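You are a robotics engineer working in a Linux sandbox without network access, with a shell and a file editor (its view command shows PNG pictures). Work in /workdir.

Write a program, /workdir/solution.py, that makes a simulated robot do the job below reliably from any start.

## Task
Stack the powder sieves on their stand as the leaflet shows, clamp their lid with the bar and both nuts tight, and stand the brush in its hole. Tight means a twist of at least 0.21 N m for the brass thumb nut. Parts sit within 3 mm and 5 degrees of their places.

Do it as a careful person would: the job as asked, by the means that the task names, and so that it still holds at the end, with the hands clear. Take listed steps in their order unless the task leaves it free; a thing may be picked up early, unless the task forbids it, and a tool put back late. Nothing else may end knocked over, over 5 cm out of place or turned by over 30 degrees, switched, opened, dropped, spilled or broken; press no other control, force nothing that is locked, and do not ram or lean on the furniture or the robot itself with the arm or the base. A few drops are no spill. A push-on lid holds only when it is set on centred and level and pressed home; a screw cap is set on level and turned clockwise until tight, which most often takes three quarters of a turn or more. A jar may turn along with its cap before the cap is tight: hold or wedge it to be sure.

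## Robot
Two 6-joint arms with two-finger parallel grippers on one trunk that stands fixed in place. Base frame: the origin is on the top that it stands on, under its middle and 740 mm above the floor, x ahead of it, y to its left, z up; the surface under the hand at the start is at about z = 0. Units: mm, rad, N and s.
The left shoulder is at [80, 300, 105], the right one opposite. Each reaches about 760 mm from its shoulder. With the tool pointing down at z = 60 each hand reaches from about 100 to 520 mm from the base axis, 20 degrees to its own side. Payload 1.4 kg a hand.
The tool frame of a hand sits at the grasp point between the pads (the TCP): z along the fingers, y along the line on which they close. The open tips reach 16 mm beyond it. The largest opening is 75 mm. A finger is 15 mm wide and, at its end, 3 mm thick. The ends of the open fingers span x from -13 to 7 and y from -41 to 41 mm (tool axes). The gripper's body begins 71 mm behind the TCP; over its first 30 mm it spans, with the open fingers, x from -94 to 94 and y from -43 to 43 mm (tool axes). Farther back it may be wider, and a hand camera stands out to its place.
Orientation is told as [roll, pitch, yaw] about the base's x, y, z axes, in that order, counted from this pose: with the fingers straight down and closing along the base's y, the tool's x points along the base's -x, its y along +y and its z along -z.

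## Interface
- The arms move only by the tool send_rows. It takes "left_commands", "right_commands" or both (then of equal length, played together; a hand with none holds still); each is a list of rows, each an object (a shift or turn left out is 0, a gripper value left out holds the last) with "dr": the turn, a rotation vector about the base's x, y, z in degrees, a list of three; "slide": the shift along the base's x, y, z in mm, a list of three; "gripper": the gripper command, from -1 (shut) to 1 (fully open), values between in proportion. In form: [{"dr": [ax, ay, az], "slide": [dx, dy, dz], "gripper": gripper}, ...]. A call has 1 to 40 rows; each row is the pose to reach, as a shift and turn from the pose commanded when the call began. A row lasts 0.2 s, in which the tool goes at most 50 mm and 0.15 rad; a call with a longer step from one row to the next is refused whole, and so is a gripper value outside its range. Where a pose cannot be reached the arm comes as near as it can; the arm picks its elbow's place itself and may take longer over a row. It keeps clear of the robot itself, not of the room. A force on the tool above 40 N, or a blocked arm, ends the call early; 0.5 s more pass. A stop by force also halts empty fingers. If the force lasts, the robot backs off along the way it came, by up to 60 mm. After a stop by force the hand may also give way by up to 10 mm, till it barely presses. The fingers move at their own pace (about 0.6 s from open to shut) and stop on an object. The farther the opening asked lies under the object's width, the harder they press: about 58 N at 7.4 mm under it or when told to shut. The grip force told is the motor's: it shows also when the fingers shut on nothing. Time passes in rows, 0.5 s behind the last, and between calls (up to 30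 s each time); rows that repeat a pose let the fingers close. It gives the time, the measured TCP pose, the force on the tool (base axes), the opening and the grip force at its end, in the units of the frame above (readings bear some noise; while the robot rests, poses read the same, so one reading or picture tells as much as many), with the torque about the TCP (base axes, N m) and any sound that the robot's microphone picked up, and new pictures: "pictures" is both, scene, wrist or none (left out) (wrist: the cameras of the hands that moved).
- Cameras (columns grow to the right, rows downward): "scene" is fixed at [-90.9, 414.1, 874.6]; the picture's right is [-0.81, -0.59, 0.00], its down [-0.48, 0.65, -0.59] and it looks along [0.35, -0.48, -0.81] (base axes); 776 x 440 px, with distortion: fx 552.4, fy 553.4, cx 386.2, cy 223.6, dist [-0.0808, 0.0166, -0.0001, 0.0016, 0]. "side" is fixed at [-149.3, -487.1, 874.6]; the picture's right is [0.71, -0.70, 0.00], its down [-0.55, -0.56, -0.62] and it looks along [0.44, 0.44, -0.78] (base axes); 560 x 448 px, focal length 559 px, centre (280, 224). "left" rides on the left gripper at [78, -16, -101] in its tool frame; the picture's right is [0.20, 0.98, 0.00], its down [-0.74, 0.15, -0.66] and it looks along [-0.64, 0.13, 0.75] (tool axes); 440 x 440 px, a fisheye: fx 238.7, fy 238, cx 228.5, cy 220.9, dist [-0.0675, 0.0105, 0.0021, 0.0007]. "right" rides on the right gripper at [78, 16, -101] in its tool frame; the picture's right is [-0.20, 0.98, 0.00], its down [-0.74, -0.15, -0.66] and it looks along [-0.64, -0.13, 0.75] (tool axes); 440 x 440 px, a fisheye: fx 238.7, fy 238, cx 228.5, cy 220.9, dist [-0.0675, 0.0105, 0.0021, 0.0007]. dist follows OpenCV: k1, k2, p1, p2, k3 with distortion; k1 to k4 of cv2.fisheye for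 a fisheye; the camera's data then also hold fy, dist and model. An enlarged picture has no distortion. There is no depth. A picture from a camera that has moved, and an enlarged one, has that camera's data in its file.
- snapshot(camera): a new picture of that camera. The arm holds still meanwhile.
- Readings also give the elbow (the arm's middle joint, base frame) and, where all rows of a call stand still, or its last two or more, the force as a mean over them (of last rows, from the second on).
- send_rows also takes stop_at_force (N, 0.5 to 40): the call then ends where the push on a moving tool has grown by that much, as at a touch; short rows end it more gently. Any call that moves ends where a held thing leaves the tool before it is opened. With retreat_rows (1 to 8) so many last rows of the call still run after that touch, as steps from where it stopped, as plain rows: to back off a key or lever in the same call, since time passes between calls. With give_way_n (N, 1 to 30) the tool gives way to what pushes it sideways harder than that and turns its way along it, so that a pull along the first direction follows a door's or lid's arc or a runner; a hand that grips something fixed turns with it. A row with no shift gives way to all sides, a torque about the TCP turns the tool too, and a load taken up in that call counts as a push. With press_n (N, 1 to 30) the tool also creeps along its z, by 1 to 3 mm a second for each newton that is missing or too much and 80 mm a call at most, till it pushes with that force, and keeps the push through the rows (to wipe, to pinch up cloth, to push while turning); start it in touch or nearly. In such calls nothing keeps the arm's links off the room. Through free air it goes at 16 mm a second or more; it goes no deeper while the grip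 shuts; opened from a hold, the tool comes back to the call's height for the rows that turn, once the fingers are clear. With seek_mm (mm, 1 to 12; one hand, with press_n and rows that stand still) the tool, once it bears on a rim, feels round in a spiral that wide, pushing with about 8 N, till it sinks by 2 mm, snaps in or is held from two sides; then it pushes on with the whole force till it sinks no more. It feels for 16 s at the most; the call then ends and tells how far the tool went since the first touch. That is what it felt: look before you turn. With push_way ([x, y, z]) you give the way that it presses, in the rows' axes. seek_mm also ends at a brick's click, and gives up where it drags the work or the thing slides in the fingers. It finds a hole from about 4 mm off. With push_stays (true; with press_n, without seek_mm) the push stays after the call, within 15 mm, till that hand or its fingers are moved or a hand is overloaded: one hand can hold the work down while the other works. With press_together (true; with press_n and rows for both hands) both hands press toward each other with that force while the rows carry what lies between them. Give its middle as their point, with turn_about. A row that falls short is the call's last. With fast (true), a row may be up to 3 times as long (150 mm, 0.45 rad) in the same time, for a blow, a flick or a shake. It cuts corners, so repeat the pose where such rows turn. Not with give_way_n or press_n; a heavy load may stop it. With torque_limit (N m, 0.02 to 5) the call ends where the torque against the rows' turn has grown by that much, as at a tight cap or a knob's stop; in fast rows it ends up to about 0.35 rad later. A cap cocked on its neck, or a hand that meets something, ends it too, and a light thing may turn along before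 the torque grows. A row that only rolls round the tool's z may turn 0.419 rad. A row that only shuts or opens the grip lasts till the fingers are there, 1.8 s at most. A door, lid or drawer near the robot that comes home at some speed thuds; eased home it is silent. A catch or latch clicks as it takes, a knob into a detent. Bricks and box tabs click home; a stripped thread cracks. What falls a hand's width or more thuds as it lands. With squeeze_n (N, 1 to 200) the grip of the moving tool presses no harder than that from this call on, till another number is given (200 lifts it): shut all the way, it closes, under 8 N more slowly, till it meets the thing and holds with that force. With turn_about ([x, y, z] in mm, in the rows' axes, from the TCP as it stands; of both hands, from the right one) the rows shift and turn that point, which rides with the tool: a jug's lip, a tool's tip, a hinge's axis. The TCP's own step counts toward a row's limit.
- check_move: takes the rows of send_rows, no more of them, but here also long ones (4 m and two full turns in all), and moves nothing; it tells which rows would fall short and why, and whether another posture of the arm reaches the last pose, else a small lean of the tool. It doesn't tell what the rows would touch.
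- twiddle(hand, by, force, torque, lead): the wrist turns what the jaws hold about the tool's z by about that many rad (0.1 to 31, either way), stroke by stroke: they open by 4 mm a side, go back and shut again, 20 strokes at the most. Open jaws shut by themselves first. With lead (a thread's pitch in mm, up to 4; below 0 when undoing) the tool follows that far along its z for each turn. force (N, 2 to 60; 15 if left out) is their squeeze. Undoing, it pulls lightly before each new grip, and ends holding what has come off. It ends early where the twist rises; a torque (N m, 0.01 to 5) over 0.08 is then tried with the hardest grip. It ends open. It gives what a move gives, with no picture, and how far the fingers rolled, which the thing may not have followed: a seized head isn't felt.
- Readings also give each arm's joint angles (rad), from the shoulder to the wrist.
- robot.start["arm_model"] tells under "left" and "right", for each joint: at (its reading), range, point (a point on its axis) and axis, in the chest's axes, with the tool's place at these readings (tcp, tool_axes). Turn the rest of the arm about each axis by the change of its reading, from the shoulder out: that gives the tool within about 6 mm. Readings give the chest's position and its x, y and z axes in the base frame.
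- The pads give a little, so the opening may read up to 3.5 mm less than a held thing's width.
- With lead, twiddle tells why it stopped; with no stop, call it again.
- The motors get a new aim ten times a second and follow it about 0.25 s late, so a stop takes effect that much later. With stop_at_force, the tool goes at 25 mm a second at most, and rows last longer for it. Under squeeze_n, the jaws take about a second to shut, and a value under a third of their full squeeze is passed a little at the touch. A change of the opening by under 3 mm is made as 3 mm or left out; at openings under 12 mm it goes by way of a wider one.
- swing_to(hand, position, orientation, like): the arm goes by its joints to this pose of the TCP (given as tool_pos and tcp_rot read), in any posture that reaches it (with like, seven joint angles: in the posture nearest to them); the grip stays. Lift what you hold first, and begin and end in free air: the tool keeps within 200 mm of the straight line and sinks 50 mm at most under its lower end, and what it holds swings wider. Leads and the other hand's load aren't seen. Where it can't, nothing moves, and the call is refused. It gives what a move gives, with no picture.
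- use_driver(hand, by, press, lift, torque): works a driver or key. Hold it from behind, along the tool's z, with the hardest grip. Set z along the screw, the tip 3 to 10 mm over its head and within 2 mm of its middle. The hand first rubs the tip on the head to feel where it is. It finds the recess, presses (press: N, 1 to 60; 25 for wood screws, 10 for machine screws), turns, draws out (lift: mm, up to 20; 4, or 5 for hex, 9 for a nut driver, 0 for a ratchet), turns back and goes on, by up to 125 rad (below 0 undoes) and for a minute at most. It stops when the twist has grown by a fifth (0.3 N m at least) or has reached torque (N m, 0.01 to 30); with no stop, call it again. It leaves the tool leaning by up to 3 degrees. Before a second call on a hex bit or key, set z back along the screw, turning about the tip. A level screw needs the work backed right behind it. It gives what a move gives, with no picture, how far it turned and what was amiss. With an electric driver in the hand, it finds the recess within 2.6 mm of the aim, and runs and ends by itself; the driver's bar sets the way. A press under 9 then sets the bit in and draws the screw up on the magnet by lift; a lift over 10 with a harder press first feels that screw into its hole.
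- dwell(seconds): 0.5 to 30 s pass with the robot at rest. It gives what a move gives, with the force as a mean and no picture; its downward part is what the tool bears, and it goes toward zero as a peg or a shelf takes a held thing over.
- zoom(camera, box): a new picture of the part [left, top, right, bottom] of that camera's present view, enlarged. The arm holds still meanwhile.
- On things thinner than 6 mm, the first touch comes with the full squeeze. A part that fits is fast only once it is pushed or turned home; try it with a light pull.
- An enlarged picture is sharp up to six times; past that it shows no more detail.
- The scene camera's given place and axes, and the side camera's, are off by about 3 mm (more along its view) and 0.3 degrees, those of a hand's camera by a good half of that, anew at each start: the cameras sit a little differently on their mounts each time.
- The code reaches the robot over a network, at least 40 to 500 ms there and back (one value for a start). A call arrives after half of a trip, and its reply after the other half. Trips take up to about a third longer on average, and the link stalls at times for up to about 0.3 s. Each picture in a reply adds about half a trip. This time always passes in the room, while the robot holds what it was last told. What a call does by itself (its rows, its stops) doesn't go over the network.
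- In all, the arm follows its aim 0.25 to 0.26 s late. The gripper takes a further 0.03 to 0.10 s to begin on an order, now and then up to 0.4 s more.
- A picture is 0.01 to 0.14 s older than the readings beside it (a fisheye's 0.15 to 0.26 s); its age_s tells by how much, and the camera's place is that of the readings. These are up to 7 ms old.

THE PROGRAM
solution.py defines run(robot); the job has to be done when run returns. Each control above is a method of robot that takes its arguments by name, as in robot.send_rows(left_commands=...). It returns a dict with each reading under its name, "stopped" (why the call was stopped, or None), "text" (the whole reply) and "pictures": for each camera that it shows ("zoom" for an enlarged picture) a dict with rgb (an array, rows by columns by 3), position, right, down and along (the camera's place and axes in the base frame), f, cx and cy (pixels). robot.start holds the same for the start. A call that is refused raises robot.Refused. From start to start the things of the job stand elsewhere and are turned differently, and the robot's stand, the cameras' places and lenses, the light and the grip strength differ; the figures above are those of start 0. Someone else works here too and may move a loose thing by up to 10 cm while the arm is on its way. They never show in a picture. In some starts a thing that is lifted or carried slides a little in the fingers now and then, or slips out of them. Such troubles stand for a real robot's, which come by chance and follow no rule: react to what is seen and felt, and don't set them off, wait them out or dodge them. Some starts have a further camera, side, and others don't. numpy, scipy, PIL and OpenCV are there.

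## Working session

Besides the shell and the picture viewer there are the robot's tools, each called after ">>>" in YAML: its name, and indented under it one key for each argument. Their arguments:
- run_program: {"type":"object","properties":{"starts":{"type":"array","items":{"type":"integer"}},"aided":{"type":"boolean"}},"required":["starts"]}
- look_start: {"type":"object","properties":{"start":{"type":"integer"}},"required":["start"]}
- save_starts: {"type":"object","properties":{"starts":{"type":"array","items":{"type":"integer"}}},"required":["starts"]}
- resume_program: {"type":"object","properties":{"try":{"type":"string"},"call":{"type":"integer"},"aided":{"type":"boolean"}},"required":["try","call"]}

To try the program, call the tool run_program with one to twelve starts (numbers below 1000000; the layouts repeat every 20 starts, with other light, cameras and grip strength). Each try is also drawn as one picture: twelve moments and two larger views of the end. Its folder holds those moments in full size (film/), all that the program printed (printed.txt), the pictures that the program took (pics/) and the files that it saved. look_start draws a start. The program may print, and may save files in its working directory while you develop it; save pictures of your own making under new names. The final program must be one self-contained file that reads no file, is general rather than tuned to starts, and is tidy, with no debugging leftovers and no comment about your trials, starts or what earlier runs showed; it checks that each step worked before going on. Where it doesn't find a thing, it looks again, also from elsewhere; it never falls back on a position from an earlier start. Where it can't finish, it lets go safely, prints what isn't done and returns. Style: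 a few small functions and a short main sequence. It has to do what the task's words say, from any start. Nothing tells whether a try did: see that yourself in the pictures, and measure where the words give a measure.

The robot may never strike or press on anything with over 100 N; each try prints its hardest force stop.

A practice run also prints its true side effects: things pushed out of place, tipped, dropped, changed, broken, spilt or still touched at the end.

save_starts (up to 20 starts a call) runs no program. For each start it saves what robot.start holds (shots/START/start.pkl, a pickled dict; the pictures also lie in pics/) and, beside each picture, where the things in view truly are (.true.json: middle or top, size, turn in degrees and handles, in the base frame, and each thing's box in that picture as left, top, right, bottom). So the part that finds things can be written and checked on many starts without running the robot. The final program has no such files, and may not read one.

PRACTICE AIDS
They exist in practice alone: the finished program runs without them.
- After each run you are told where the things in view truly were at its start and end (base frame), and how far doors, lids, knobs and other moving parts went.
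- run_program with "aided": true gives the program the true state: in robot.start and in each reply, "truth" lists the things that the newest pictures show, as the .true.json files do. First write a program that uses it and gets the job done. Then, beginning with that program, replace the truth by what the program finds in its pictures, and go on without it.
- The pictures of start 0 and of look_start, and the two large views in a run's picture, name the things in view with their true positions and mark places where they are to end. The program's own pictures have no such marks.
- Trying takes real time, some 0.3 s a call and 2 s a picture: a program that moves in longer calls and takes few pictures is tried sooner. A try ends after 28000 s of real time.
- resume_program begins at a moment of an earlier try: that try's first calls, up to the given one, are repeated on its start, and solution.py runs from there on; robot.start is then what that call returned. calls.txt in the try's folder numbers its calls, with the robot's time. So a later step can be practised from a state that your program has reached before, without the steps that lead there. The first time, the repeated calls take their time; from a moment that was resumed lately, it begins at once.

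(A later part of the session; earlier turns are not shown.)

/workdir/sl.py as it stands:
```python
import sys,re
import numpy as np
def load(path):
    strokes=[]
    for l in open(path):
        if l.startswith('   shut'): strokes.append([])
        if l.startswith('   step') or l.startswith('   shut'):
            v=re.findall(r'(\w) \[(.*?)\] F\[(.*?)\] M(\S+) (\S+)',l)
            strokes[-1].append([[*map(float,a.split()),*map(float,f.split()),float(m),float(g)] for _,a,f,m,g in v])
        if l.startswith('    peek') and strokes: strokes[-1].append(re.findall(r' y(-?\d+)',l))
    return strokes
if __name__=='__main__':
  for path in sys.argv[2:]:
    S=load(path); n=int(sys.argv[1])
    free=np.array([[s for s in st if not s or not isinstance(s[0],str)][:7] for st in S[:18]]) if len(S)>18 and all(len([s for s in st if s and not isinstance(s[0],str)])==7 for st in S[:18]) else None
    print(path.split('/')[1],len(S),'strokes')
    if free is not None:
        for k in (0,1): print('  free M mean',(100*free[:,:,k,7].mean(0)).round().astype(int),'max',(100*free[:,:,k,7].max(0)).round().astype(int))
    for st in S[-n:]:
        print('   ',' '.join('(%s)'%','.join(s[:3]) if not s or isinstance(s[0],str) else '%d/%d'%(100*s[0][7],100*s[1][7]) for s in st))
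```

>>> run_program:
  starts: [40,41,43,44,45,48,49,53,55,56,58,59]
  aided: true

```text
start 40: the program ran to its end; ended at 2148 s after 1396 calls; force stops 0; side effects: none; picture: runs/037_start40/film.png
truly, at the start (base frame, mm): steel sieve pan middle [130.0, -150.0, 22.0], turned -162.0 degrees; white powder sieve middle [229.0, 100.0, 25.0], turned 172.0 degrees; blue powder sieve middle [278.0, -379.0, 25.0], turned 90.0 degrees; yellow powder sieve middle [287.0, 192.0, 25.0], turned -170.0 degrees; green powder sieve middle [339.0, -176.0, 25.0], turned -152.0 degrees; red powder sieve middle [100.0, 101.0, 13.0], turned -30.0 degrees; black powder sieve middle [374.0, -82.0, 25.0], turned -14.0 degrees; sieve lid middle [194.0, -250.0, 25.0], turned -158.0 degrees; clamp bar middle [370.0, 120.0, 28.0], turned -90.0 degrees; sieve brush middle [370.0, -358.0, 61.0], turned -90.0 degrees; brass thumb nut middle [311.0, 68.0, 20.0], turned -143.0 degrees; brass thumb nut middle [439.0, -150.0, 20.0], turned -116.0 degrees; cream work board middle [300.0, -90.0, 17.0], turned -90.0 degrees; sieve stand middle [230.0, -90.0, 117.0], turned -90.0 degrees; leaflet middle [575.0, -21.0, 133.0], turned -91.0 degrees; folded grey t-shirt middle [347.0, 683.0, 31.0], turned 1.0 degrees
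truly, at the end (base frame, mm): steel sieve pan middle [230.0, -74.0, 47.0], turned -30.0 degrees; white powder sieve middle [231.0, -74.0, 67.0], turned 6.0 degrees; blue powder sieve middle [231.0, -74.0, 87.0], turned 31.0 degrees; yellow powder sieve middle [231.0, -74.0, 107.0], turned -169.0 degrees; green powder sieve middle [231.0, -74.0, 127.0], turned 180.0 degrees; red powder sieve middle [231.0, -73.0, 147.0], turned -50.0 degrees; black powder sieve middle [231.0, -73.0, 167.0], turned -12.0 degrees; sieve lid middle [231.0, -74.0, 187.0], turned -118.0 degrees; clamp bar middle [231.0, -74.0, 204.0], turned -91.0 degrees; sieve brush middle [207.0, -162.0, 67.0], turned -61.0 degrees; brass thumb nut middle [231.0, -19.0, 216.0], turned -125.0 degrees; brass thumb nut middle [230.0, -129.0, 216.0], turned -124.0 degrees; sieve stand middle [230.0, -89.0, 117.0], turned -91.0 degrees; folded grey t-shirt middle [347.0, 683.0, 31.0], turned 1.0 degrees; cream work board middle [300.0, -90.0, 17.0], turned -90.0 degrees; divider middle [265.0, -700.0, 34.0], turned 0.0 degrees
red: injected drop
lid: injected drop

start 41: the program ran to its end; ended at 1977 s after 1452 calls; force stops 0; side effects: none; picture: runs/037_start41/film.png
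truly, at the start (base frame, mm): steel sieve pan middle [164.0, -121.0, 16.0], turned -26.0 degrees; white powder sieve middle [243.0, 194.0, 25.0], turned -38.0 degrees; blue powder sieve middle [340.0, -350.0, 25.0], turned -90.0 degrees; yellow powder sieve middle [325.0, 144.0, 25.0], turned -177.0 degrees; green powder sieve middle [355.0, -247.0, 25.0], turned 95.0 degrees; red powder sieve middle [151.0, 83.0, 13.0], turned 30.0 degrees; black powder sieve middle [388.0, -40.0, 25.0], turned 0.0 degrees; sieve lid middle [155.0, -215.0, 13.0], turned -130.0 degrees; clamp bar middle [420.0, 120.0, 28.0], turned -90.0 degrees; sieve brush middle [420.0, -358.0, 61.0], turned -90.0 degrees; brass thumb nut middle [412.0, -140.0, 20.0], turned -149.0 degrees; brass thumb nut middle [420.0, -295.0, 20.0], turned -90.0 degrees; cream work board middle [350.0, -90.0, 17.0], turned -90.0 degrees; sieve stand middle [280.0, -90.0, 117.0], turned -90.0 degrees; leaflet middle [622.0, -90.0, 133.0], turned -90.0 degrees; folded grey t-shirt middle [397.0, 683.0, 31.0], turned 1.0 degrees
truly, at the end (base frame, mm): steel sieve pan middle [280.0, -75.0, 47.0], turned -31.0 degrees; white powder sieve middle [279.0, -75.0, 67.0], turned 22.0 degrees; blue powder sieve middle [279.0, -74.0, 87.0], turned -167.0 degrees; yellow powder sieve middle [280.0, -74.0, 107.0], turned 168.0 degrees; green powder sieve middle [279.0, -74.0, 127.0], turned -6.0 degrees; red powder sieve middle [279.0, -74.0, 147.0], turned 30.0 degrees; black powder sieve middle [279.0, -74.0, 167.0], turned -61.0 degrees; sieve lid middle [279.0, -75.0, 187.0], turned -36.0 degrees; clamp bar middle [280.0, -75.0, 204.0], turned -91.0 degrees; sieve brush middle [255.0, -162.0, 67.0], turned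 -107.0 degrees; brass thumb nut middle [280.0, -20.0, 216.0], turned -139.0 degrees; brass thumb nut middle [278.0, -130.0, 216.0], turned 163.0 degrees; sieve stand middle [279.0, -90.0, 117.0], turned -91.0 degrees; folded grey t-shirt middle [397.0, 683.0, 31.0], turned 1.0 degrees; cream work board middle [350.0, -90.0, 17.0], turned -90.0 degrees; divider middle [315.0, -700.0, 34.0], turned 0.0 degrees
pan: injected drop
green: a part is not where it was expected
lid: injected drop

start 43: the program ran to its end; ended at 2192 s after 1568 calls; force stops 0; side effects: none; picture: runs/037_start43/film.png
truly, at the start (base frame, mm): steel sieve pan middle [156.0, -41.0, 13.0], turned 163.0 degrees; white powder sieve middle [295.0, 137.0, 25.0], turned -133.0 degrees; blue powder sieve middle [481.0, -315.0, 25.0], turned -155.0 degrees; yellow powder sieve middle [338.0, 268.0, 25.0], turned -168.0 degrees; green powder sieve middle [318.0, -195.0, 25.0], turned -109.0 degrees; red powder sieve middle [203.0, 267.0, 25.0], turned 48.0 degrees; black powder sieve middle [456.0, 43.0, 25.0], turned -159.0 degrees; sieve lid middle [158.0, -250.0, 13.0], turned -100.0 degrees; clamp bar middle [420.0, 170.0, 28.0], turned -90.0 degrees; sieve brush middle [420.0, -308.0, 61.0], turned -90.0 degrees; brass thumb nut middle [425.0, -77.0, 20.0], turned 149.0 degrees; brass thumb nut middle [452.0, -187.0, 20.0], turned 49.0 degrees; cream work board middle [350.0, -40.0, 17.0], turned -90.0 degrees; sieve stand middle [280.0, -40.0, 117.0], turned -90.0 degrees; leaflet middle [629.0, -40.0, 133.0], turned -89.0 degrees; divider middle [315.0, -650.0, 34.0], turned 0.0 degrees
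truly, at the end (base frame, mm): steel sieve pan middle [280.0, -24.0, 47.0], turned -137.0 degrees; white powder sieve middle [280.0, -24.0, 67.0], turned -150.0 degrees; blue powder sieve middle [280.0, -24.0, 87.0], turned -61.0 degrees; yellow powder sieve middle [280.0, -24.0, 107.0], turned -137.0 degrees; green powder sieve middle [280.0, -24.0, 127.0], turned -152.0 degrees; red powder sieve middle [280.0, -25.0, 147.0], turned 94.0 degrees; black powder sieve middle [280.0, -25.0, 167.0], turned 155.0 degrees; sieve lid middle [280.0, -25.0, 187.0], turned 4.0 degrees; clamp bar middle [281.0, -25.0, 204.0], turned -90.0 degrees; sieve brush middle [258.0, -112.0, 67.0], turned -178.0 degrees; brass thumb nut middle [280.0, 30.0, 216.0], turned 146.0 degrees; brass thumb nut middle [280.0, -80.0, 216.0], turned 71.0 degrees; divider middle [315.0, -650.0, 34.0], turned 0.0 degrees; slotted block middle [315.0, -650.0, 10.0], turned 0.0 degrees; sieve stand middle [280.0, -40.0, 117.0], turned -90.0 degrees; cream work board middle [350.0, -40.0, 17.0], turned -90.0 degrees
lid: the arm fell short
right nut: injected drop
brush: injected drop

start 44: the program ran to its end; ended at 2942 s after 1857 calls; force stops 0; side effects: none; picture: runs/037_start44/film.png
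truly, at the start (base frame, mm): steel sieve pan middle [180.0, -223.0, 22.0], turned 68.0 degrees; white powder sieve middle [167.0, 292.0, 19.0], turned -178.0 degrees; blue powder sieve middle [333.0, -320.0, 20.0], turned 114.0 degrees; yellow powder sieve middle [346.0, 286.0, 25.0], turned 39.0 degrees; green powder sieve middle [353.0, -196.0, 25.0], turned -113.0 degrees; red powder sieve middle [160.0, -22.0, 13.0], turned 31.0 degrees; black powder sieve middle [340.0, 180.0, 25.0], turned -90.0 degrees; sieve lid middle [188.0, -317.0, 21.0], turned 161.0 degrees; clamp bar middle [420.0, 220.0, 28.0], turned -90.0 degrees; sieve brush middle [417.0, -260.0, 61.0], turned -95.0 degrees; brass thumb nut middle [466.0, 1.0, 20.0], turned -47.0 degrees; brass thumb nut middle [436.0, 111.0, 20.0], turned -154.0 degrees; cream work board middle [350.0, 10.0, 17.0], turned -90.0 degrees; sieve stand middle [280.0, 10.0, 117.0], turned -90.0 degrees; divider middle [315.0, -600.0, 34.0], turned 0.0 degrees; slotted block middle [315.0, -600.0, 10.0], turned 0.0 degrees
truly, at the end (base frame, mm): steel sieve pan middle [278.0, 27.0, 47.0], turned -159.0 degrees; white powder sieve middle [278.0, 26.0, 67.0], turned 156.0 degrees; blue powder sieve middle [278.0, 26.0, 87.0], turned 36.0 degrees; yellow powder sieve middle [278.0, 27.0, 107.0], turned 115.0 degrees; green powder sieve middle [278.0, 27.0, 127.0], turned 123.0 degrees; red powder sieve middle [278.0, 28.0, 147.0], turned -18.0 degrees; black powder sieve middle [279.0, 28.0, 167.0], turned -33.0 degrees; sieve lid middle [279.0, 28.0, 187.0], turned -69.0 degrees; clamp bar middle [277.0, 27.0, 204.0], turned -93.0 degrees; sieve brush middle [252.0, -59.0, 67.0], turned -148.0 degrees; brass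 thumb nut middle [275.0, -28.0, 216.0], turned -107.0 degrees; brass thumb nut middle [280.0, 82.0, 216.0], turned -153.0 degrees; divider middle [315.0, -600.0, 34.0], turned 0.0 degrees; slotted block middle [315.0, -600.0, 10.0], turned 0.0 degrees; sieve stand middle [277.0, 12.0, 117.0], turned -93.0 degrees
pan: stopped in row 7 (right hand): the held thing left the tool; the commanded pose is now the measured one
green: injected drop
brush: injected drop
brush: the grip missed
brush: the grip missed
brush: the grip missed

start 45: the program ran to its end; ended at 3213 s after 1723 calls; force stops 0; side effects: none; picture: runs/037_start45/film.png
truly, at the start (base frame, mm): steel sieve pan middle [157.0, -216.0, 13.0], turned 166.0 degrees; white powder sieve middle [284.0, 269.0, 25.0], turned -169.0 degrees; blue powder sieve middle [362.0, -215.0, 25.0], turned 106.0 degrees; yellow powder sieve middle [328.0, 354.0, 25.0], turned -25.0 degrees; green powder sieve middle [340.0, -110.0, 25.0], turned -90.0 degrees; red powder sieve middle [162.0, 304.0, 13.0], turned -97.0 degrees; black powder sieve middle [449.0, 74.0, 25.0], turned -158.0 degrees; sieve lid middle [230.0, -111.0, 25.0], turned -29.0 degrees; clamp bar middle [420.0, 270.0, 28.0], turned -90.0 degrees; sieve brush middle [420.0, -208.0, 61.0], turned -90.0 degrees; brass thumb nut middle [392.0, -36.0, 20.0], turned 117.0 degrees; brass thumb nut middle [470.0, -60.0, 20.0], turned 153.0 degrees; cream work board middle [350.0, 60.0, 17.0], turned -90.0 degrees; sieve stand middle [280.0, 60.0, 117.0], turned -90.0 degrees; divider middle [315.0, -550.0, 34.0], turned 0.0 degrees; slotted block middle [315.0, -550.0, 10.0], turned 0.0 degrees
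truly, at the end (base frame, mm): steel sieve pan middle [278.0, 77.0, 47.0], turned -76.0 degrees; white powder sieve middle [278.0, 77.0, 67.0], turned 146.0 degrees; blue powder sieve middle [278.0, 77.0, 87.0], turned 106.0 degrees; yellow powder sieve middle [278.0, 76.0, 107.0], turned 63.0 degrees; green powder sieve middle [279.0, 76.0, 127.0], turned -101.0 degrees; red powder sieve middle [279.0, 76.0, 147.0], turned 116.0 degrees; black powder sieve middle [279.0, 76.0, 167.0], turned -129.0 degrees; sieve lid middle [278.0, 76.0, 187.0], turned -90.0 degrees; clamp bar middle [277.0, 76.0, 204.0], turned -92.0 degrees; sieve brush middle [522.0, -139.0, 7.0], turned -171.0 degrees; brass thumb nut middle [276.0, 22.0, 216.0], turned 27.0 degrees; brass thumb nut middle [279.0, 132.0, 216.0], turned 161.0 degrees; sieve stand middle [277.0, 62.0, 117.0], turned -91.0 degrees; cream work board middle [350.0, 60.0, 17.0], turned -90.0 degrees
green: a part is not where it was expected
bar: injected drop
brush: injected drop
brush: it cannot be taken where it lies
brush: it cannot be taken where it lies
brush: the grip missed
brush: the grip missed
brush: a part is not where it was expected
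brush: it cannot be taken where it lies
CRASH le "solution.py", line 1409, in command
    if G['clock']>G.get('limit',2800): raise SystemError('watchdog')
                                       ^^^^^^^^^^^^^^^^^^^^^^^^^^^^^
SystemError: watchdog

start 48: the program ran to its end; ended at 2036 s after 1387 calls; force stops 0; side effects: none; picture: runs/037_start48/film.png
truly, at the start (base frame, mm): steel sieve pan middle [302.0, -86.0, 25.0], turned 70.0 degrees; white powder sieve middle [207.0, 384.0, 22.0], turned 158.0 degrees; blue powder sieve middle [341.0, -226.0, 25.0], turned -42.0 degrees; yellow powder sieve middle [317.0, 390.0, 20.0], turned -93.0 degrees; green powder sieve middle [453.0, 54.0, 25.0], turned 28.0 degrees; red powder sieve middle [166.0, 280.0, 19.0], turned -71.0 degrees; black powder sieve middle [340.0, 230.0, 25.0], turned -90.0 degrees; sieve lid middle [207.0, -208.0, 25.0], turned -15.0 degrees; clamp bar middle [420.0, 270.0, 28.0], turned -90.0 degrees; sieve brush middle [420.0, -208.0, 61.0], turned -90.0 degrees; brass thumb nut middle [428.0, 121.0, 20.0], turned 94.0 degrees; brass thumb nut middle [385.0, 15.0, 20.0], turned 98.0 degrees; cream work board middle [350.0, 60.0, 17.0], turned -90.0 degrees; sieve stand middle [280.0, 60.0, 117.0], turned -90.0 degrees; divider middle [315.0, -550.0, 34.0], turned 0.0 degrees; slotted block middle [315.0, -550.0, 10.0], turned 0.0 degrees
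truly, at the end (base frame, mm): steel sieve pan middle [280.0, 75.0, 47.0], turned -19.0 degrees; white powder sieve middle [280.0, 75.0, 67.0], turned 93.0 degrees; blue powder sieve middle [280.0, 76.0, 87.0], turned 19.0 degrees; yellow powder sieve middle [281.0, 76.0, 107.0], turned -22.0 degrees; green powder sieve middle [280.0, 76.0, 127.0], turned 59.0 degrees; red powder sieve middle [280.0, 76.0, 147.0], turned 149.0 degrees; black powder sieve middle [280.0, 76.0, 167.0], turned -76.0 degrees; sieve lid middle [281.0, 76.0, 187.0], turned 59.0 degrees; clamp bar middle [280.0, 75.0, 204.0], turned -90.0 degrees; sieve brush middle [257.0, -13.0, 67.0], turned -106.0 degrees; brass thumb nut middle [280.0, 131.0, 216.0], turned 71.0 degrees; brass thumb nut middle [280.0, 21.0, 216.0], turned 85.0 degrees; divider middle [315.0, -550.0, 34.0], turned 0.0 degrees; slotted block middle [315.0, -550.0, 10.0], turned 0.0 degrees; sieve stand middle [280.0, 61.0, 117.0], turned -90.0 degrees; cream work board middle [350.0, 60.0, 17.0], turned -90.0 degrees
pan: injected drop
red: the grip missed
right nut: injected drop

start 49: the program ran to its end; ended at 2731 s after 1597 calls; force stops 0; side effects: none; picture: runs/037_start49/film.png
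truly, at the start (base frame, mm): steel sieve pan middle [207.0, -146.0, 25.0], turned -7.0 degrees; white powder sieve middle [162.0, -25.0, 13.0], turned 172.0 degrees; blue powder sieve middle [495.0, -298.0, 25.0], turned 24.0 degrees; yellow powder sieve middle [330.0, 311.0, 25.0], turned -4.0 degrees; green powder sieve middle [345.0, -179.0, 25.0], turned 8.0 degrees; red powder sieve middle [196.0, 336.0, 21.0], turned 31.0 degrees; black powder sieve middle [437.0, 76.0, 25.0], turned 139.0 degrees; sieve lid middle [159.0, -256.0, 13.0], turned 154.0 degrees; clamp bar middle [420.0, 220.0, 28.0], turned -90.0 degrees; sieve brush middle [420.0, -258.0, 61.0], turned -90.0 degrees; brass thumb nut middle [399.0, -81.0, 20.0], turned -77.0 degrees; brass thumb nut middle [361.0, -12.0, 20.0], turned -127.0 degrees; cream work board middle [350.0, 10.0, 17.0], turned -90.0 degrees; sieve stand middle [280.0, 10.0, 117.0], turned -90.0 degrees; divider middle [315.0, -600.0, 34.0], turned 0.0 degrees; slotted block middle [315.0, -600.0, 10.0], turned 0.0 degrees
truly, at the end (base frame, mm): steel sieve pan middle [278.0, 26.0, 47.0], turned -85.0 degrees; white powder sieve middle [277.0, 27.0, 67.0], turned 174.0 degrees; blue powder sieve middle [278.0, 26.0, 87.0], turned 97.0 degrees; yellow powder sieve middle [278.0, 26.0, 107.0], turned 68.0 degrees; green powder sieve middle [279.0, 26.0, 127.0], turned 7.0 degrees; red powder sieve middle [278.0, 26.0, 147.0], turned -104.0 degrees; black powder sieve middle [278.0, 26.0, 167.0], turned 127.0 degrees; sieve lid middle [277.0, 26.0, 187.0], turned -76.0 degrees; clamp bar middle [278.0, 26.0, 204.0], turned -92.0 degrees; sieve brush middle [252.0, -60.0, 67.0], turned -125.0 degrees; brass thumb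 nut middle [275.0, -28.0, 216.0], turned -169.0 degrees; brass thumb nut middle [279.0, 82.0, 216.0], turned 131.0 degrees; divider middle [315.0, -600.0, 34.0], turned 0.0 degrees; slotted block middle [315.0, -600.0, 10.0], turned 0.0 degrees; sieve stand middle [277.0, 12.0, 117.0], turned -92.0 degrees
black: injected drop
brush: injected drop
brush: a part is not where it was expected

start 53: the program ran to its end; ended at 2512 s after 1554 calls; force stops 0; side effects: none; picture: runs/037_start53/film.png
truly, at the start (base frame, mm): steel sieve pan middle [166.0, -113.0, 19.0], turned 39.0 degrees; white powder sieve middle [157.0, 56.0, 13.0], turned -148.0 degrees; blue powder sieve middle [331.0, -220.0, 25.0], turned -24.0 degrees; yellow powder sieve middle [317.0, 382.0, 23.0], turned -73.0 degrees; green powder sieve middle [439.0, 54.0, 25.0], turned 151.0 degrees; red powder sieve middle [205.0, 348.0, 25.0], turned -90.0 degrees; black powder sieve middle [340.0, 230.0, 25.0], turned -90.0 degrees; sieve lid middle [282.0, -93.0, 25.0], turned -55.0 degrees; clamp bar middle [420.0, 270.0, 28.0], turned -90.0 degrees; sieve brush middle [420.0, -208.0, 61.0], turned -90.0 degrees; brass thumb nut middle [363.0, -42.0, 20.0], turned -171.0 degrees; brass thumb nut middle [415.0, -27.0, 20.0], turned 141.0 degrees; cream work board middle [350.0, 60.0, 17.0], turned -90.0 degrees; sieve stand middle [280.0, 60.0, 117.0], turned -90.0 degrees; divider middle [315.0, -550.0, 34.0], turned 0.0 degrees; slotted block middle [315.0, -550.0, 10.0], turned 0.0 degrees
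truly, at the end (base frame, mm): steel sieve pan middle [279.0, 76.0, 47.0], turned -129.0 degrees; white powder sieve middle [279.0, 76.0, 67.0], turned 167.0 degrees; blue powder sieve middle [279.0, 77.0, 87.0], turned 12.0 degrees; yellow powder sieve middle [279.0, 77.0, 107.0], turned -122.0 degrees; green powder sieve middle [278.0, 77.0, 127.0], turned -135.0 degrees; red powder sieve middle [279.0, 77.0, 147.0], turned -33.0 degrees; black powder sieve middle [279.0, 77.0, 167.0], turned -76.0 degrees; sieve lid middle [279.0, 77.0, 187.0], turned -57.0 degrees; clamp bar middle [278.0, 76.0, 204.0], turned -93.0 degrees; sieve brush middle [253.0, -10.0, 67.0], turned -77.0 degrees; brass thumb nut middle [277.0, 22.0, 216.0], turned 118.0 degrees; brass thumb nut middle [280.0, 131.0, 216.0], turned 71.0 degrees; divider middle [315.0, -550.0, 34.0], turned 0.0 degrees; slotted block middle [315.0, -550.0, 10.0], turned 0.0 degrees; sieve stand middle [278.0, 62.0, 117.0], turned -92.0 degrees; cream work board middle [350.0, 60.0, 17.0], turned -90.0 degrees
blue: injected drop
right nut: injected drop
right nut: stopped in row 6 (right hand): the held thing left the tool; the commanded pose is now the measured one

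start 55: the program ran to its end; ended at 2315 s after 1609 calls; force stops 0; side effects: none; picture: runs/037_start55/film.png
truly, at the start (base frame, mm): steel sieve pan middle [178.0, -77.0, 21.0], turned -58.0 degrees; white powder sieve middle [250.0, 80.0, 25.0], turned -90.0 degrees; blue powder sieve middle [363.0, -359.0, 25.0], turned -69.0 degrees; yellow powder sieve middle [356.0, 188.0, 25.0], turned -99.0 degrees; green powder sieve middle [378.0, -245.0, 25.0], turned -179.0 degrees; red powder sieve middle [152.0, 121.0, 13.0], turned 131.0 degrees; black powder sieve middle [340.0, 80.0, 25.0], turned -90.0 degrees; sieve lid middle [257.0, -293.0, 25.0], turned 47.0 degrees; clamp bar middle [420.0, 120.0, 28.0], turned -90.0 degrees; sieve brush middle [420.0, -358.0, 61.0], turned -90.0 degrees; brass thumb nut middle [472.0, -230.0, 20.0], turned -35.0 degrees; brass thumb nut middle [383.0, -120.0, 20.0], turned 18.0 degrees; cream work board middle [350.0, -90.0, 17.0], turned -90.0 degrees; sieve stand middle [280.0, -90.0, 117.0], turned -90.0 degrees; leaflet middle [622.0, -90.0, 133.0], turned -90.0 degrees; folded grey t-shirt middle [397.0, 683.0, 31.0], turned 1.0 degrees
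truly, at the end (base frame, mm): steel sieve pan middle [279.0, -74.0, 47.0], turned 80.0 degrees; white powder sieve middle [279.0, -74.0, 67.0], turned -108.0 degrees; blue powder sieve middle [279.0, -73.0, 87.0], turned -71.0 degrees; yellow powder sieve middle [279.0, -73.0, 107.0], turned -102.0 degrees; green powder sieve middle [278.0, -73.0, 127.0], turned 55.0 degrees; red powder sieve middle [278.0, -73.0, 147.0], turned 153.0 degrees; black powder sieve middle [278.0, -74.0, 167.0], turned -103.0 degrees; sieve lid middle [278.0, -74.0, 187.0], turned 136.0 degrees; clamp bar middle [279.0, -75.0, 204.0], turned -92.0 degrees; sieve brush middle [255.0, -161.0, 67.0], turned -172.0 degrees; brass thumb nut middle [277.0, -129.0, 216.0], turned 13.0 degrees; brass thumb nut middle [280.0, -19.0, 216.0], turned 11.0 degrees; sieve stand middle [278.0, -89.0, 117.0], turned -91.0 degrees; folded grey t-shirt middle [397.0, 683.0, 31.0], turned 1.0 degrees; cream work board middle [350.0, -90.0, 17.0], turned -90.0 degrees; divider middle [315.0, -700.0, 34.0], turned 0.0 degrees
red: injected drop
black: it does not go home
brush: injected drop
brush: there is no place to lay it down
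brush: there is no place to lay it down

start 56: the program ran to its end; ended at 2633 s after 1717 calls; force stops 0; side effects: none; picture: runs/037_start56/film.png
truly, at the start (base frame, mm): steel sieve pan middle [239.0, 60.0, 25.0], turned 169.0 degrees; white powder sieve middle [165.0, 147.0, 19.0], turned -141.0 degrees; blue powder sieve middle [437.0, -420.0, 20.0], turned -162.0 degrees; yellow powder sieve middle [350.0, 199.0, 25.0], turned -117.0 degrees; green powder sieve middle [411.0, -194.0, 25.0], turned 35.0 degrees; red powder sieve middle [250.0, 170.0, 25.0], turned -90.0 degrees; black powder sieve middle [329.0, 66.0, 25.0], turned 130.0 degrees; sieve lid middle [204.0, -412.0, 23.0], turned 74.0 degrees; clamp bar middle [420.0, 120.0, 28.0], turned -90.0 degrees; sieve brush middle [420.0, -358.0, 61.0], turned -90.0 degrees; brass thumb nut middle [434.0, -67.0, 20.0], turned 14.0 degrees; brass thumb nut middle [422.0, -269.0, 20.0], turned 22.0 degrees; cream work board middle [350.0, -90.0, 17.0], turned -90.0 degrees; sieve stand middle [280.0, -90.0, 117.0], turned -90.0 degrees; leaflet middle [622.0, -108.0, 133.0], turned -90.0 degrees; folded grey t-shirt middle [397.0, 683.0, 31.0], turned 1.0 degrees
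truly, at the end (base frame, mm): steel sieve pan middle [279.0, -72.0, 47.0], turned -59.0 degrees; white powder sieve middle [279.0, -73.0, 67.0], turned 36.0 degrees; blue powder sieve middle [279.0, -72.0, 87.0], turned -71.0 degrees; yellow powder sieve middle [279.0, -72.0, 107.0], turned -58.0 degrees; green powder sieve middle [279.0, -72.0, 127.0], turned -41.0 degrees; red powder sieve middle [279.0, -73.0, 147.0], turned -107.0 degrees; black powder sieve middle [280.0, -74.0, 167.0], turned 23.0 degrees; sieve lid middle [280.0, -74.0, 187.0], turned 165.0 degrees; clamp bar middle [279.0, -73.0, 204.0], turned -92.0 degrees; sieve brush middle [253.0, -159.0, 67.0], turned -151.0 degrees; brass thumb nut middle [280.0, -18.0, 216.0], turned -5.0 degrees; brass thumb nut middle [276.0, -128.0, 216.0], turned -48.0 degrees; sieve stand middle [278.0, -88.0, 117.0], turned -92.0 degrees; cream work board middle [350.0, -89.0, 17.0], turned -90.0 degrees; divider middle [315.0, -700.0, 34.0], turned 0.0 degrees; folded grey t-shirt middle [397.0, 683.0, 31.0], turned 1.0 degrees
bar: injected drop
brush: injected drop
brush: a part is not where it was expected
brush: there is no place to lay it down
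brush: a part is not where it was expected

start 58: the program ran to its end; ended at 2116 s after 1565 calls; force stops 0; side effects: none; picture: runs/037_start58/film.png
truly, at the start (base frame, mm): steel sieve pan middle [250.0, -160.0, 25.0], turned -90.0 degrees; white powder sieve middle [218.0, 314.0, 25.0], turned -176.0 degrees; blue powder sieve middle [497.0, -285.0, 25.0], turned 57.0 degrees; yellow powder sieve middle [503.0, 273.0, 25.0], turned 75.0 degrees; green powder sieve middle [369.0, -185.0, 25.0], turned 65.0 degrees; red powder sieve middle [157.0, 165.0, 13.0], turned 135.0 degrees; black powder sieve middle [375.0, -27.0, 25.0], turned -23.0 degrees; sieve lid middle [250.0, -263.0, 25.0], turned -139.0 degrees; clamp bar middle [420.0, 220.0, 28.0], turned -90.0 degrees; sieve brush middle [420.0, -258.0, 61.0], turned -90.0 degrees; brass thumb nut middle [477.0, 102.0, 20.0], turned 110.0 degrees; brass thumb nut middle [493.0, 10.0, 20.0], turned -141.0 degrees; cream work board middle [350.0, 10.0, 17.0], turned -90.0 degrees; sieve stand middle [280.0, 10.0, 117.0], turned -90.0 degrees; divider middle [315.0, -600.0, 34.0], turned 0.0 degrees; slotted block middle [315.0, -600.0, 10.0], turned 0.0 degrees
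truly, at the end (base frame, mm): steel sieve pan middle [273.0, 32.0, 47.0], turned -52.0 degrees; white powder sieve middle [273.0, 32.0, 67.0], turned -79.0 degrees; blue powder sieve middle [273.0, 32.0, 87.0], turned 47.0 degrees; yellow powder sieve middle [273.0, 32.0, 107.0], turned -9.0 degrees; green powder sieve middle [273.0, 32.0, 127.0], turned 57.0 degrees; red powder sieve middle [273.0, 32.0, 147.0], turned -113.0 degrees; black powder sieve middle [274.0, 33.0, 167.0], turned 30.0 degrees; sieve lid middle [273.0, 33.0, 187.0], turned -177.0 degrees; clamp bar middle [271.0, 31.0, 204.0], turned -98.0 degrees; sieve brush middle [243.0, -55.0, 67.0], turned 22.0 degrees; brass thumb nut middle [280.0, 86.0, 216.0], turned -34.0 degrees; brass thumb nut middle [265.0, -23.0, 216.0], turned 148.0 degrees; divider middle [315.0, -600.0, 34.0], turned 0.0 degrees; slotted block middle [315.0, -600.0, 10.0], turned 0.0 degrees; sieve stand middle [270.0, 17.0, 117.0], turned -98.0 degrees
pan: injected drop
right nut: injected drop

start 59: the program ran to its end; ended at 1847 s after 1454 calls; force stops 0; side effects: none; picture: runs/037_start59/film.png
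truly, at the start (base frame, mm): steel sieve pan middle [161.0, -111.0, 13.0], turned -71.0 degrees; white powder sieve middle [209.0, 161.0, 25.0], turned -47.0 degrees; blue powder sieve middle [352.0, -265.0, 25.0], turned 88.0 degrees; yellow powder sieve middle [504.0, 270.0, 25.0], turned 162.0 degrees; green powder sieve middle [384.0, 18.0, 25.0], turned -32.0 degrees; red powder sieve middle [181.0, 272.0, 22.0], turned -162.0 degrees; black powder sieve middle [347.0, 234.0, 25.0], turned -10.0 degrees; sieve lid middle [239.0, -280.0, 25.0], turned 28.0 degrees; clamp bar middle [420.0, 220.0, 28.0], turned -90.0 degrees; sieve brush middle [420.0, -258.0, 61.0], turned -90.0 degrees; brass thumb nut middle [473.0, 139.0, 20.0], turned -89.0 degrees; brass thumb nut middle [416.0, -62.0, 20.0], turned -85.0 degrees; cream work board middle [350.0, 10.0, 17.0], turned -90.0 degrees; sieve stand middle [280.0, 10.0, 117.0], turned -90.0 degrees; divider middle [315.0, -600.0, 34.0], turned 0.0 degrees; slotted block middle [315.0, -600.0, 10.0], turned 0.0 degrees
truly, at the end (base frame, mm): steel sieve pan middle [279.0, 27.0, 47.0], turned 153.0 degrees; white powder sieve middle [279.0, 26.0, 67.0], turned 69.0 degrees; blue powder sieve middle [279.0, 27.0, 87.0], turned -3.0 degrees; yellow powder sieve middle [279.0, 27.0, 107.0], turned 145.0 degrees; green powder sieve middle [279.0, 27.0, 127.0], turned 55.0 degrees; red powder sieve middle [279.0, 27.0, 147.0], turned -177.0 degrees; black powder sieve middle [279.0, 27.0, 167.0], turned 33.0 degrees; sieve lid middle [279.0, 27.0, 187.0], turned 27.0 degrees; clamp bar middle [279.0, 26.0, 204.0], turned -92.0 degrees; sieve brush middle [254.0, -60.0, 67.0], turned -156.0 degrees; brass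 thumb nut middle [280.0, 81.0, 216.0], turned -48.0 degrees; brass thumb nut middle [277.0, -29.0, 216.0], turned -137.0 degrees; divider middle [315.0, -600.0, 34.0], turned 0.0 degrees; slotted block middle [315.0, -600.0, 10.0], turned 0.0 degrees; sieve stand middle [278.0, 11.0, 117.0], turned -92.0 degrees
left nut: injected drop
brush: injected drop
```

```bash
cd /workdir; cp -r src bak/src_037; grep -h "^DROP " runs/037_*/log.txt | cut -c1-90; python3 sl.py 14 runs/037_start58/log.txt | cut -c1-220
```

```text
DROP red [-98.7 148.9 219. ] LANDED TRUE red [-126.  187.    0.] t0 y-38
DROP lid [  15.8 -134.9  201. ] LANDED TRUE lid [  -6. -165.   12.] t0 y-164
DROP pan [-62.8  -0.3  81.1] LANDED TRUE pan [-116.  -37.    3.] t7 y-26
DROP lid [-60.1 -43.1 224.7] LANDED TRUE lid [-117. -143.    3.] t7 y-111
DROP right nut [127.9 -98.6 188.8] LANDED TRUE nut [ 167. -141.   12.] t0 y50
DROP brush [ -22.9 -130.6  103.6] LANDED TRUE brush [ -39.  -258.   -29.5] t88 y-97
DROP green [-52.8 -94.6 248.9] LANDED TRUE green [  14. -134.   22.] t31 y-162
DROP brush [  69.3 -179.5  157.1] LANDED TRUE brush [ 174.  -271.   -29.5] t88 y-161
DROP bar [ 35.6  20.9 264.8] LANDED TRUE bar [102.  79.  12.] t0 y-90
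DROP brush [ 107.  -184.1  175.4] LANDED TRUE brush [ 242.  -214.   -41.5] t88 y-171
DROP pan [-56.2 -79.1 244.3] LANDED TRUE pan [ -21. -108.   34.] t0 y43
DROP right nut [ 64.6 -53.5 216.9] LANDED TRUE nut [ 98. -54.  12.] t0 y98
DROP black [ 37.8   9.  233. ] LANDED TRUE black [126.  27.  12.] t0 y132
DROP brush [  -3.7 -118.   137.6] LANDED TRUE brush [  60.  -129.   -29.5] t88 y-165
DROP blue [  11.9 -105.9  260.1] LANDED TRUE blue [  63. -165.   12.] t0 y0
DROP right nut [ 51.8 -93.4 267. ] LANDED TRUE nut [ 111. -148.   12.] t180 y-88
DROP red [-92.1 119.2 175.3] LANDED TRUE red [-130.  192.    0.] t0 y131
DROP brush [  58.6 -162.1  153. ] LANDED TRUE brush [  97.  -198.   -29.5] t88 y-143
DROP bar [ 77.3  86.2 259.2] LANDED TRUE bar [119. 131.  21.] t7 y-106
DROP brush [   7.1 -137.5  200.2] LANDED TRUE brush [  83.  -126.   -29.5] t88 y-170
DROP pan [-67.  -27.2 160.8] LANDED TRUE pan [ -43. -125.   24.] t46 y-93
DROP right nut [103.8 -60.4 249.9] LANDED TRUE nut [218. -38.  12.] t180 y1
DROP left nut [ 47.3  57.8 259.8] LANDED TRUE nut [210.  26.  12.] t0 y-29
DROP brush [   7.8 -134.6  130.7] LANDED TRUE brush [  68.  -145.   -29.5] t88 y-161
037_start58 25 strokes
  free M mean [-4 11 10  9 10 10  8] max [ 9 15 13 14 16 13 13]
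  free M mean [-5 10 11 11 11  9  9] max [ 8 13 13 15 15 13 13]
    -7/-7 8/9 11/9 5/8 9/12 11/12 10/8
    -5/-6 9/6 10/10 11/13 9/10 10/8 11/8
    -2/-1 12/8 (-81,92,-92) 13/9 10/13 16/10 11/7 9/13
    -4/-7 9/9 11/13 5/9 10/9 8/12 13/11
    1/-4 9/11 11/11 6/9 9/8 11/9 6/9
    -6/-6 10/10 13/10 12/12 12/6 11/7 8/8
    -6/-7 13/11 9/10 8/9 11/12 10/9 (-141,40,-92) 7/10
    -5/2 12/8 14/10 12/14 8/12 8/9 10/10
    -7/-5 12/14 10/7 12/12 10/10 9/9 10/7
    -1/-3 8/13 11/13 11/12 6/11 7/16 8/7
    -5/-4 12/10 8/11 9/15 11/11 10/11 10/13
    -5/-5 8/7 (-171,9,-92) 14/13 11/7 8/10 10/10 6/11
    5/-4 10/7 10/10 9/12 9/11 6/12 8/8
    -2/-1 19/15 21/27 (-6,175,-92) 35/34 (-20,162,-95) 45/53 (-34,148,-98)
```

```bash
cd /workdir; echo 48; grep -B9 -A1 "PRINT red" runs/037_start48/log.txt | cut -c1-170; echo 43; grep -B6 -A1 "PRINT lid" runs/037_start43/log.txt | cut -c1-330; echo 55; grep -B60 "PRINT black" runs/037_start55/log.txt | grep "fused\|NOTE\|grip\|plan" | cut -c1-170
```

```text
48
  let go [t714 c474 cpu148 06:56]
   see 145 r sieve d [ 0.2 -0.1 -1.2  0.   0.   0. ] 0.75 at [  0.2  -0.1 112.8] t0 TRUE green [  0.   1. 114.] t0 y59
DONE green [t728 c482 cpu150 06:56]
SAVED red [t728 c482 cpu150 06:56]
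 plan red [-109.3  206.6    7.2] t16 route None [t728 c482 cpu152 06:56]
 plan red [-109.3  206.6    7.2] t16 relay ('left', (0, -26, 26), -30, 29, 2, 24, None) [t728 c483 cpu156 06:57]
   see 146 l sieve d [-6.5  1.5  0.2  0.2  1.  -0. ] 0.84 at [-115.5  204.6    5.6] t15 TRUE red [-114.  205.    6.] t16 y-71
   see 147 l sieve d [ 0.2 -0.4 -0.1 -0.1  0.1 -0. ] 0.81 at [-115.1  204.3    5.6] t15 TRUE red [-114.  205.    6.] t16 y-71
   grip 0.6 60.0 F [-0.8  0.6  3.3]
PRINT red: the grip missed [t747 c495 cpu156 06:57]
     take < install < persist
43
   see 206 r sieve d [ 0.2 -0.5 -1.5 -0.1 -0.1 -0. ] 0.81 at [ -0.3  -0.4 152.5] t0 TRUE black [  0.   0. 154.] t0 y155
DONE black [t866 c668 cpu161 07:01]
SAVED lid [t866 c668 cpu161 07:01]
 plan lid [-121.5 -224.2    0.3] t0 route ('left', (0, 0, 21), 30, -59, 2, 17, (-14, 2, 15)) [t866 c669 cpu164 07:02]
   see 207 l lid d [ 2.1 -2.7  5.8 -0.4 -0.7 -0. ] 0.78 at [-122.9 -227.4    6.1] t1 TRUE lid [-122. -225.    0.] t0 y-100
   see 208 l lid d [-0.7 -1.5  0.1 -0.1  0.2 -0. ] 0.74 at [-124.5 -227.6    6.2] t1 TRUE lid [-122. -225.    0.] t0 y-100
PRINT lid: the arm fell short [t896 c689 cpu165 07:02]
     command < command < command < follow < settle < close_in < take < install < persist
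55
 plan black [ 55.4 153.8  12.3] t1 route ('right', (0, 0, 26), 12, 29, 2, 19, (59, 2, 12)) [t766 c544 cpu157 06:57]
   grip 36.7 0.0 F [3.7 5.3 2.6]
  fused [  1.1  -0.6 174.3  -0.5   1.1  59.9] TRUE black [  1.   0. 176.] t1 y-59 F [ 0.6 -0.5 -2.7]
  fused [  1.1  -0.9 163.7  -0.1   0.6  59.9] TRUE black [  0.   0. 165.] t0 y-59 F [ 0.8 -1.   0.2]
  NOTE right ["stopped in row 5 (right hand): touch"] F [-3.6 -3.  -2.3] gap 38.0 at [ -0.7  -1.1 187.8] [t856 c615 cpu169 06:59]
  NOTE right ["stopped in row 6 (right hand): touch"] F [-2.3 -3.6  0.2] gap 38.0 at [  0.    8.5 186.5] [t864 c617 cpu169 06:59]
  fused [ -0.1   0.9 175.3  -0.    1.   59.9] TRUE black [ -1.   2. 176.] t0 y-59 F [-0.9 -1.5 -3.1]
  fused [ -0.3   0.8 163.4   0.2   0.1  59.9] TRUE black [ -2.   2. 164.] t1 y-59 F [-1.4 -0.6 -2.9]
  NOTE right ["stopped in row 6 (right hand): touch"] F [-2.7 -2.5 -2.4] gap 38.4 at [ -0.2  -1.  188.1] [t888 c641 cpu173 06:59]
  fused [ -0.5  -0.1 175.    0.1   0.2  59.9] TRUE black [ -2.   1. 176.] t1 y-58 F [0.7 1.8 2.6]
  fused [ -0.2  -0.1 162.3  -0.   -0.1  60.1] TRUE black [ -1.   1. 163.] t1 y-58 F [1.7 0.6 2.1]
  NOTE right ["stopped in row 6 (right hand): touch"] F [-2.5 -3.7 -2.7] gap 38.8 at [ -0.4  -0.6 188.8] [t919 c667 cpu177 07:00]
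  NOTE right ["stopped in row 5 (right hand): touch"] F [-3.5 -2.8 -1.5] gap 38.8 at [ -0.1   1.6 188.5] [t927 c669 cpu177 07:00]
  fused [ -0.4  -0.  175.    0.4   0.2  60. ] TRUE black [ -2.   1. 176.] t1 y-58 F [3.7 2.5 2.6]
  fused [  0.2  -0.3 162.5   0.1   0.3  59.9] TRUE black [ -1.   1. 163.] t1 y-58 F [3.2 2.1 3.2]
  NOTE right ["stopped in row 6 (right hand): touch"] F [-2.5 -3.4 -3.1] gap 39.0 at [ -0.8  -1.2 189.6] [t947 c689 cpu181 07:01]
  NOTE right ["stopped in row 5 (right hand): touch"] F [-2.3 -1.5  0.5] gap 39.1 at [  0.5   4.5 188.8] [t955 c691 cpu182 07:01]
```

```bash
cd /workdir; awk '/DROP red/{f=1} f' runs/037_start55/log.txt | awk '/DONE black/{exit} 1' | grep "fused\|NOTE\|grip\|plan\|let go\|PRINT\|r sieve.*TRUE red.*\[ *-\?[0-9]\. \|l sieve.*TRUE red.*\[ *-\?[0-9]\. \|stand \[" | cut -c1-150 | sed -n '1,14p;29,60p'; awk '/plan black/{f=1} f' runs/037_start55/log.txt | grep "stand d" | head -8 | cut -c1-150
```

```text
PRINT red: injected drop [t631 c451 cpu124 06:54]
   see 141 r stand d [ 1.4 -0.7  2.7 -0.1 -0.4  0.2] 0.75 at [-0.3 -1.9  1.4] t1 TRUE stand [ 0.   0.  11.5] t0 y-90
  stand [0. 0. 0. 0. 0. 0.] [t646 c460 cpu127 06:54]
 plan red [-130.7  194.3    1.5] t1 route ('right', (0, 0, 26), 12, -29, 2, 20, (0, 2, 12)) [t670 c469 cpu143 06:55]
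   grip 36.3 0.1 F [0.6 0.4 2.8]
   see 148 l stand d [ 0.8 -2.4 -0.3 -0.5  0.1 -0.1] 0.72 at [ 0.6 -3.5 -0.3] t1 TRUE stand [ 0.   0.  11.5] t0 y-90
   see 149 r stand d [ 0.8 -1.4  1.5  0.3  0.2  0.1] 0.82 at [ 0.3 -0.7  1.5] t0 TRUE stand [ 0.   0.  11.5] t0 y-90
   see 150 r sieve d [-0.   0.  -0.4  0.2  0.  -0. ] 0.72 at [  0.5  -0.3 155.3] t0 TRUE red [  1.   0. 156.] t0 y162
   see 151 r stand d [ 0.  -0.3  0.4  0.  -0.3 -0.1] 0.76 at [ 0.6 -0.3  0.4] t0 TRUE stand [ 0.   0.  11.5] t0 y-90
   see 152 l stand d [ 0.2  0.5  0.1 -0.1  0.1  0.1] 0.73 at [0.  0.3 0.1] t0 TRUE stand [ 0.   0.  11.5] t0 y-90
   see 153 l sieve d [-0.6 -0.   0.6  0.5 -0.2  0.3] 0.73 at [  0.   -0.  155.5] t0 TRUE red [  1.   0. 156.] t0 y162
  fused [  0.    0.1 155.6   0.    0.3   0. ] TRUE red [  1.   0. 156.] t0 y162 F [2.  2.8 1.8]
   see 154 r sieve d [ 0.5 -0.1 -0.8  0.   0.1  0. ] 0.77 at [ -0.1  -0.2 142.3] t0 TRUE red [  1.   0. 144.] t0 y162
   see 155 r stand d [-0.7  0.2 -0.1 -0.1  0.   0.1] 0.77 at [-0.7  0.  -0.1] t0 TRUE stand [ 0.   0.  11.5] t0 y-90
   see 170 r stand d [-1.8  0.2  2.2  0.2 -0.1  0.1] 0.73 at [-1.6  0.7  2.2] t0 TRUE stand [ 0.   0.  11.5] t0 y-90
   see 171 l stand d [-0.8 -0.4 -0.4  0.   0.  -0.1] 0.74 at [-0.8 -0.3 -0.4] t0 TRUE stand [ 0.   0.  11.5] t0 y-90
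  fused [  1.1  -0.6 174.3  -0.5   1.1  59.9] TRUE black [  1.   0. 176.] t1 y-59 F [ 0.6 -0.5 -2.7]
   see 174 r stand d [-1.4  0.5 -0.6  0.2 -0.3  0.2] 0.73 at [-0.7  0.9 -0.6] t0 TRUE stand [ 0.   0.  11.5] t0 y-90
   see 175 l stand d [-0.3 -0.1 -0.   0.   0.   0. ] 0.74 at [-0.4 -0.1 -0. ] t0 TRUE stand [ 0.   0.  11.5] t0 y-90
  fused [  1.1  -0.9 163.7  -0.1   0.6  59.9] TRUE black [  0.   0. 165.] t0 y-59 F [ 0.8 -1.   0.2]
  NOTE right ["stopped in row 5 (right hand): touch"] F [-3.6 -3.  -2.3] gap 38.0 at [ -0.7  -1.1 187.8] [t856 c615 cpu169 06:59]
  NOTE right ["stopped in row 6 (right hand): touch"] F [-2.3 -3.6  0.2] gap 38.0 at [  0.    8.5 186.5] [t864 c617 cpu169 06:59]
   see 178 r stand d [-0.1 -0.4  0.6 -0.  -0.2  0.1] 0.73 at [ 0.2 -0.4  0.6] t0 TRUE stand [ 0.   0.  11.5] t0 y-90
   see 179 l stand d [-0.4 -0.3 -0.1 -0.  -0.  -0.1] 0.74 at [-0.4 -0.3 -0.1] t0 TRUE stand [ 0.   0.  11.5] t0 y-90
  fused [ -0.1   0.9 175.3  -0.    1.   59.9] TRUE black [ -1.   2. 176.] t0 y-59 F [-0.9 -1.5 -3.1]
   see 182 r stand d [ 0.9 -0.4 -0.3  0.  -0.1 -0. ] 0.72 at [ 1.1 -0.4 -0.3] t0 TRUE stand [ 0.   0.  11.5] t0 y-90
   see 183 l stand d [ 0.  -0.  -0.1 -0.  -0.  -0. ] 0.74 at [ 0.1 -0.1 -0.1] t0 TRUE stand [ 0.   0.  11.5] t0 y-90
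  fused [ -0.3   0.8 163.4   0.2   0.1  59.9] TRUE black [ -2.   2. 164.] t1 y-59 F [-1.4 -0.6 -2.9]
  NOTE right ["stopped in row 6 (right hand): touch"] F [-2.7 -2.5 -2.4] gap 38.4 at [ -0.2  -1.  188.1] [t888 c641 cpu173 06:59]
   see 186 r stand d [-0.3 -0.   0.1  0.   0.2 -0. ] 0.72 at [-0.7  0.   0.1] t0 TRUE stand [ 0.   0.  11.5] t0 y-90
   see 187 l stand d [-0.1 -0.1  0.   0.   0.  -0. ] 0.73 at [-0.2 -0.1  0. ] t0 TRUE stand [ 0.   0.  11.5] t0 y-90
  fused [ -0.5  -0.1 175.    0.1   0.2  59.9] TRUE black [ -2.   1. 176.] t1 y-58 F [0.7 1.8 2.6]
   see 190 r stand d [ 0.3  0.1 -0.1 -0.2  0.  -0. ] 0.71 at [ 0.3 -0.3 -0.1] t0 TRUE stand [ 0.   0.  11.5] t0 y-90
   see 191 l stand d [ 0.  -0.1 -0.  -0.  -0.  -0. ] 0.75 at [ 0.  -0.1 -0. ] t0 TRUE stand [ 0.   0.  11.5] t0 y-90
  fused [ -0.2  -0.1 162.3  -0.   -0.1  60.1] TRUE black [ -1.   1. 163.] t1 y-58 F [1.7 0.6 2.1]
  NOTE right ["stopped in row 6 (right hand): touch"] F [-2.5 -3.7 -2.7] gap 38.8 at [ -0.4  -0.6 188.8] [t919 c667 cpu177 07:00]
  NOTE right ["stopped in row 5 (right hand): touch"] F [-3.5 -2.8 -1.5] gap 38.8 at [ -0.1   1.6 188.5] [t927 c669 cpu177 07:00]
   see 194 r stand d [-0.3  0.3  0.3  0.1 -0.1  0.1] 0.71 at [-0.   0.5  0.3] t0 TRUE stand [ 0.   0.  11.5] t0 y-90
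   see 195 l stand d [-0.1 -0.1 -0.   0.   0.  -0. ] 0.74 at [-0.1 -0.1 -0. ] t0 TRUE stand [ 0.   0.  11.5] t0 y-90
  fused [ -0.4  -0.  175.    0.4   0.2  60. ] TRUE black [ -2.   1. 176.] t1 y-58 F [3.7 2.5 2.6]
   see 198 r stand d [-0.5 -0.2 -0.1 -0.  -0.1 -0.1] 0.72 at [-0.2 -0.3 -0.1] t0 TRUE stand [ 0.   0.  11.5] t0 y-90
   see 199 l stand d [-0.  0. -0. -0. -0. -0.] 0.74 at [ 0.  0. -0.] t0 TRUE stand [ 0.   0.  11.5] t0 y-90
  fused [  0.2  -0.3 162.5   0.1   0.3  59.9] TRUE black [ -1.   1. 163.] t1 y-58 F [3.2 2.1 3.2]
  NOTE right ["stopped in row 6 (right hand): touch"] F [-2.5 -3.4 -3.1] gap 39.0 at [ -0.8  -1.2 189.6] [t947 c689 cpu181 07:01]
  NOTE right ["stopped in row 5 (right hand): touch"] F [-2.3 -1.5  0.5] gap 39.1 at [  0.5   4.5 188.8] [t955 c691 cpu182 07:01]
PRINT black: it does not go home [t955 c691 cpu182 07:01]
   see 167 l stand d [ 2.8  0.9  1.3 -0.3  0.3  0.3] 0.74 at [2.3 0.4 1.3] t0 TRUE stand [ 0.   0.  11.5] t0 y-90
   see 168 r stand d [ 1.1 -0.7  0.4  0.3  0.   0. ] 0.71 at [ 1.1 -0.   0.4] t0 TRUE stand [ 0.   0.  11.5] t0 y-90
   see 170 r stand d [-1.8  0.2  2.2  0.2 -0.1  0.1] 0.73 at [-1.6  0.7  2.2] t0 TRUE stand [ 0.   0.  11.5] t0 y-90
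   see 171 l stand d [-0.8 -0.4 -0.4  0.   0.  -0.1] 0.74 at [-0.8 -0.3 -0.4] t0 TRUE stand [ 0.   0.  11.5] t0 y-90
   see 174 r stand d [-1.4  0.5 -0.6  0.2 -0.3  0.2] 0.73 at [-0.7  0.9 -0.6] t0 TRUE stand [ 0.   0.  11.5] t0 y-90
   see 175 l stand d [-0.3 -0.1 -0.   0.   0.   0. ] 0.74 at [-0.4 -0.1 -0. ] t0 TRUE stand [ 0.   0.  11.5] t0 y-90
   see 178 r stand d [-0.1 -0.4  0.6 -0.  -0.2  0.1] 0.73 at [ 0.2 -0.4  0.6] t0 TRUE stand [ 0.   0.  11.5] t0 y-90
   see 179 l stand d [-0.4 -0.3 -0.1 -0.  -0.  -0.1] 0.74 at [-0.4 -0.3 -0.1] t0 TRUE stand [ 0.   0.  11.5] t0 y-90
```

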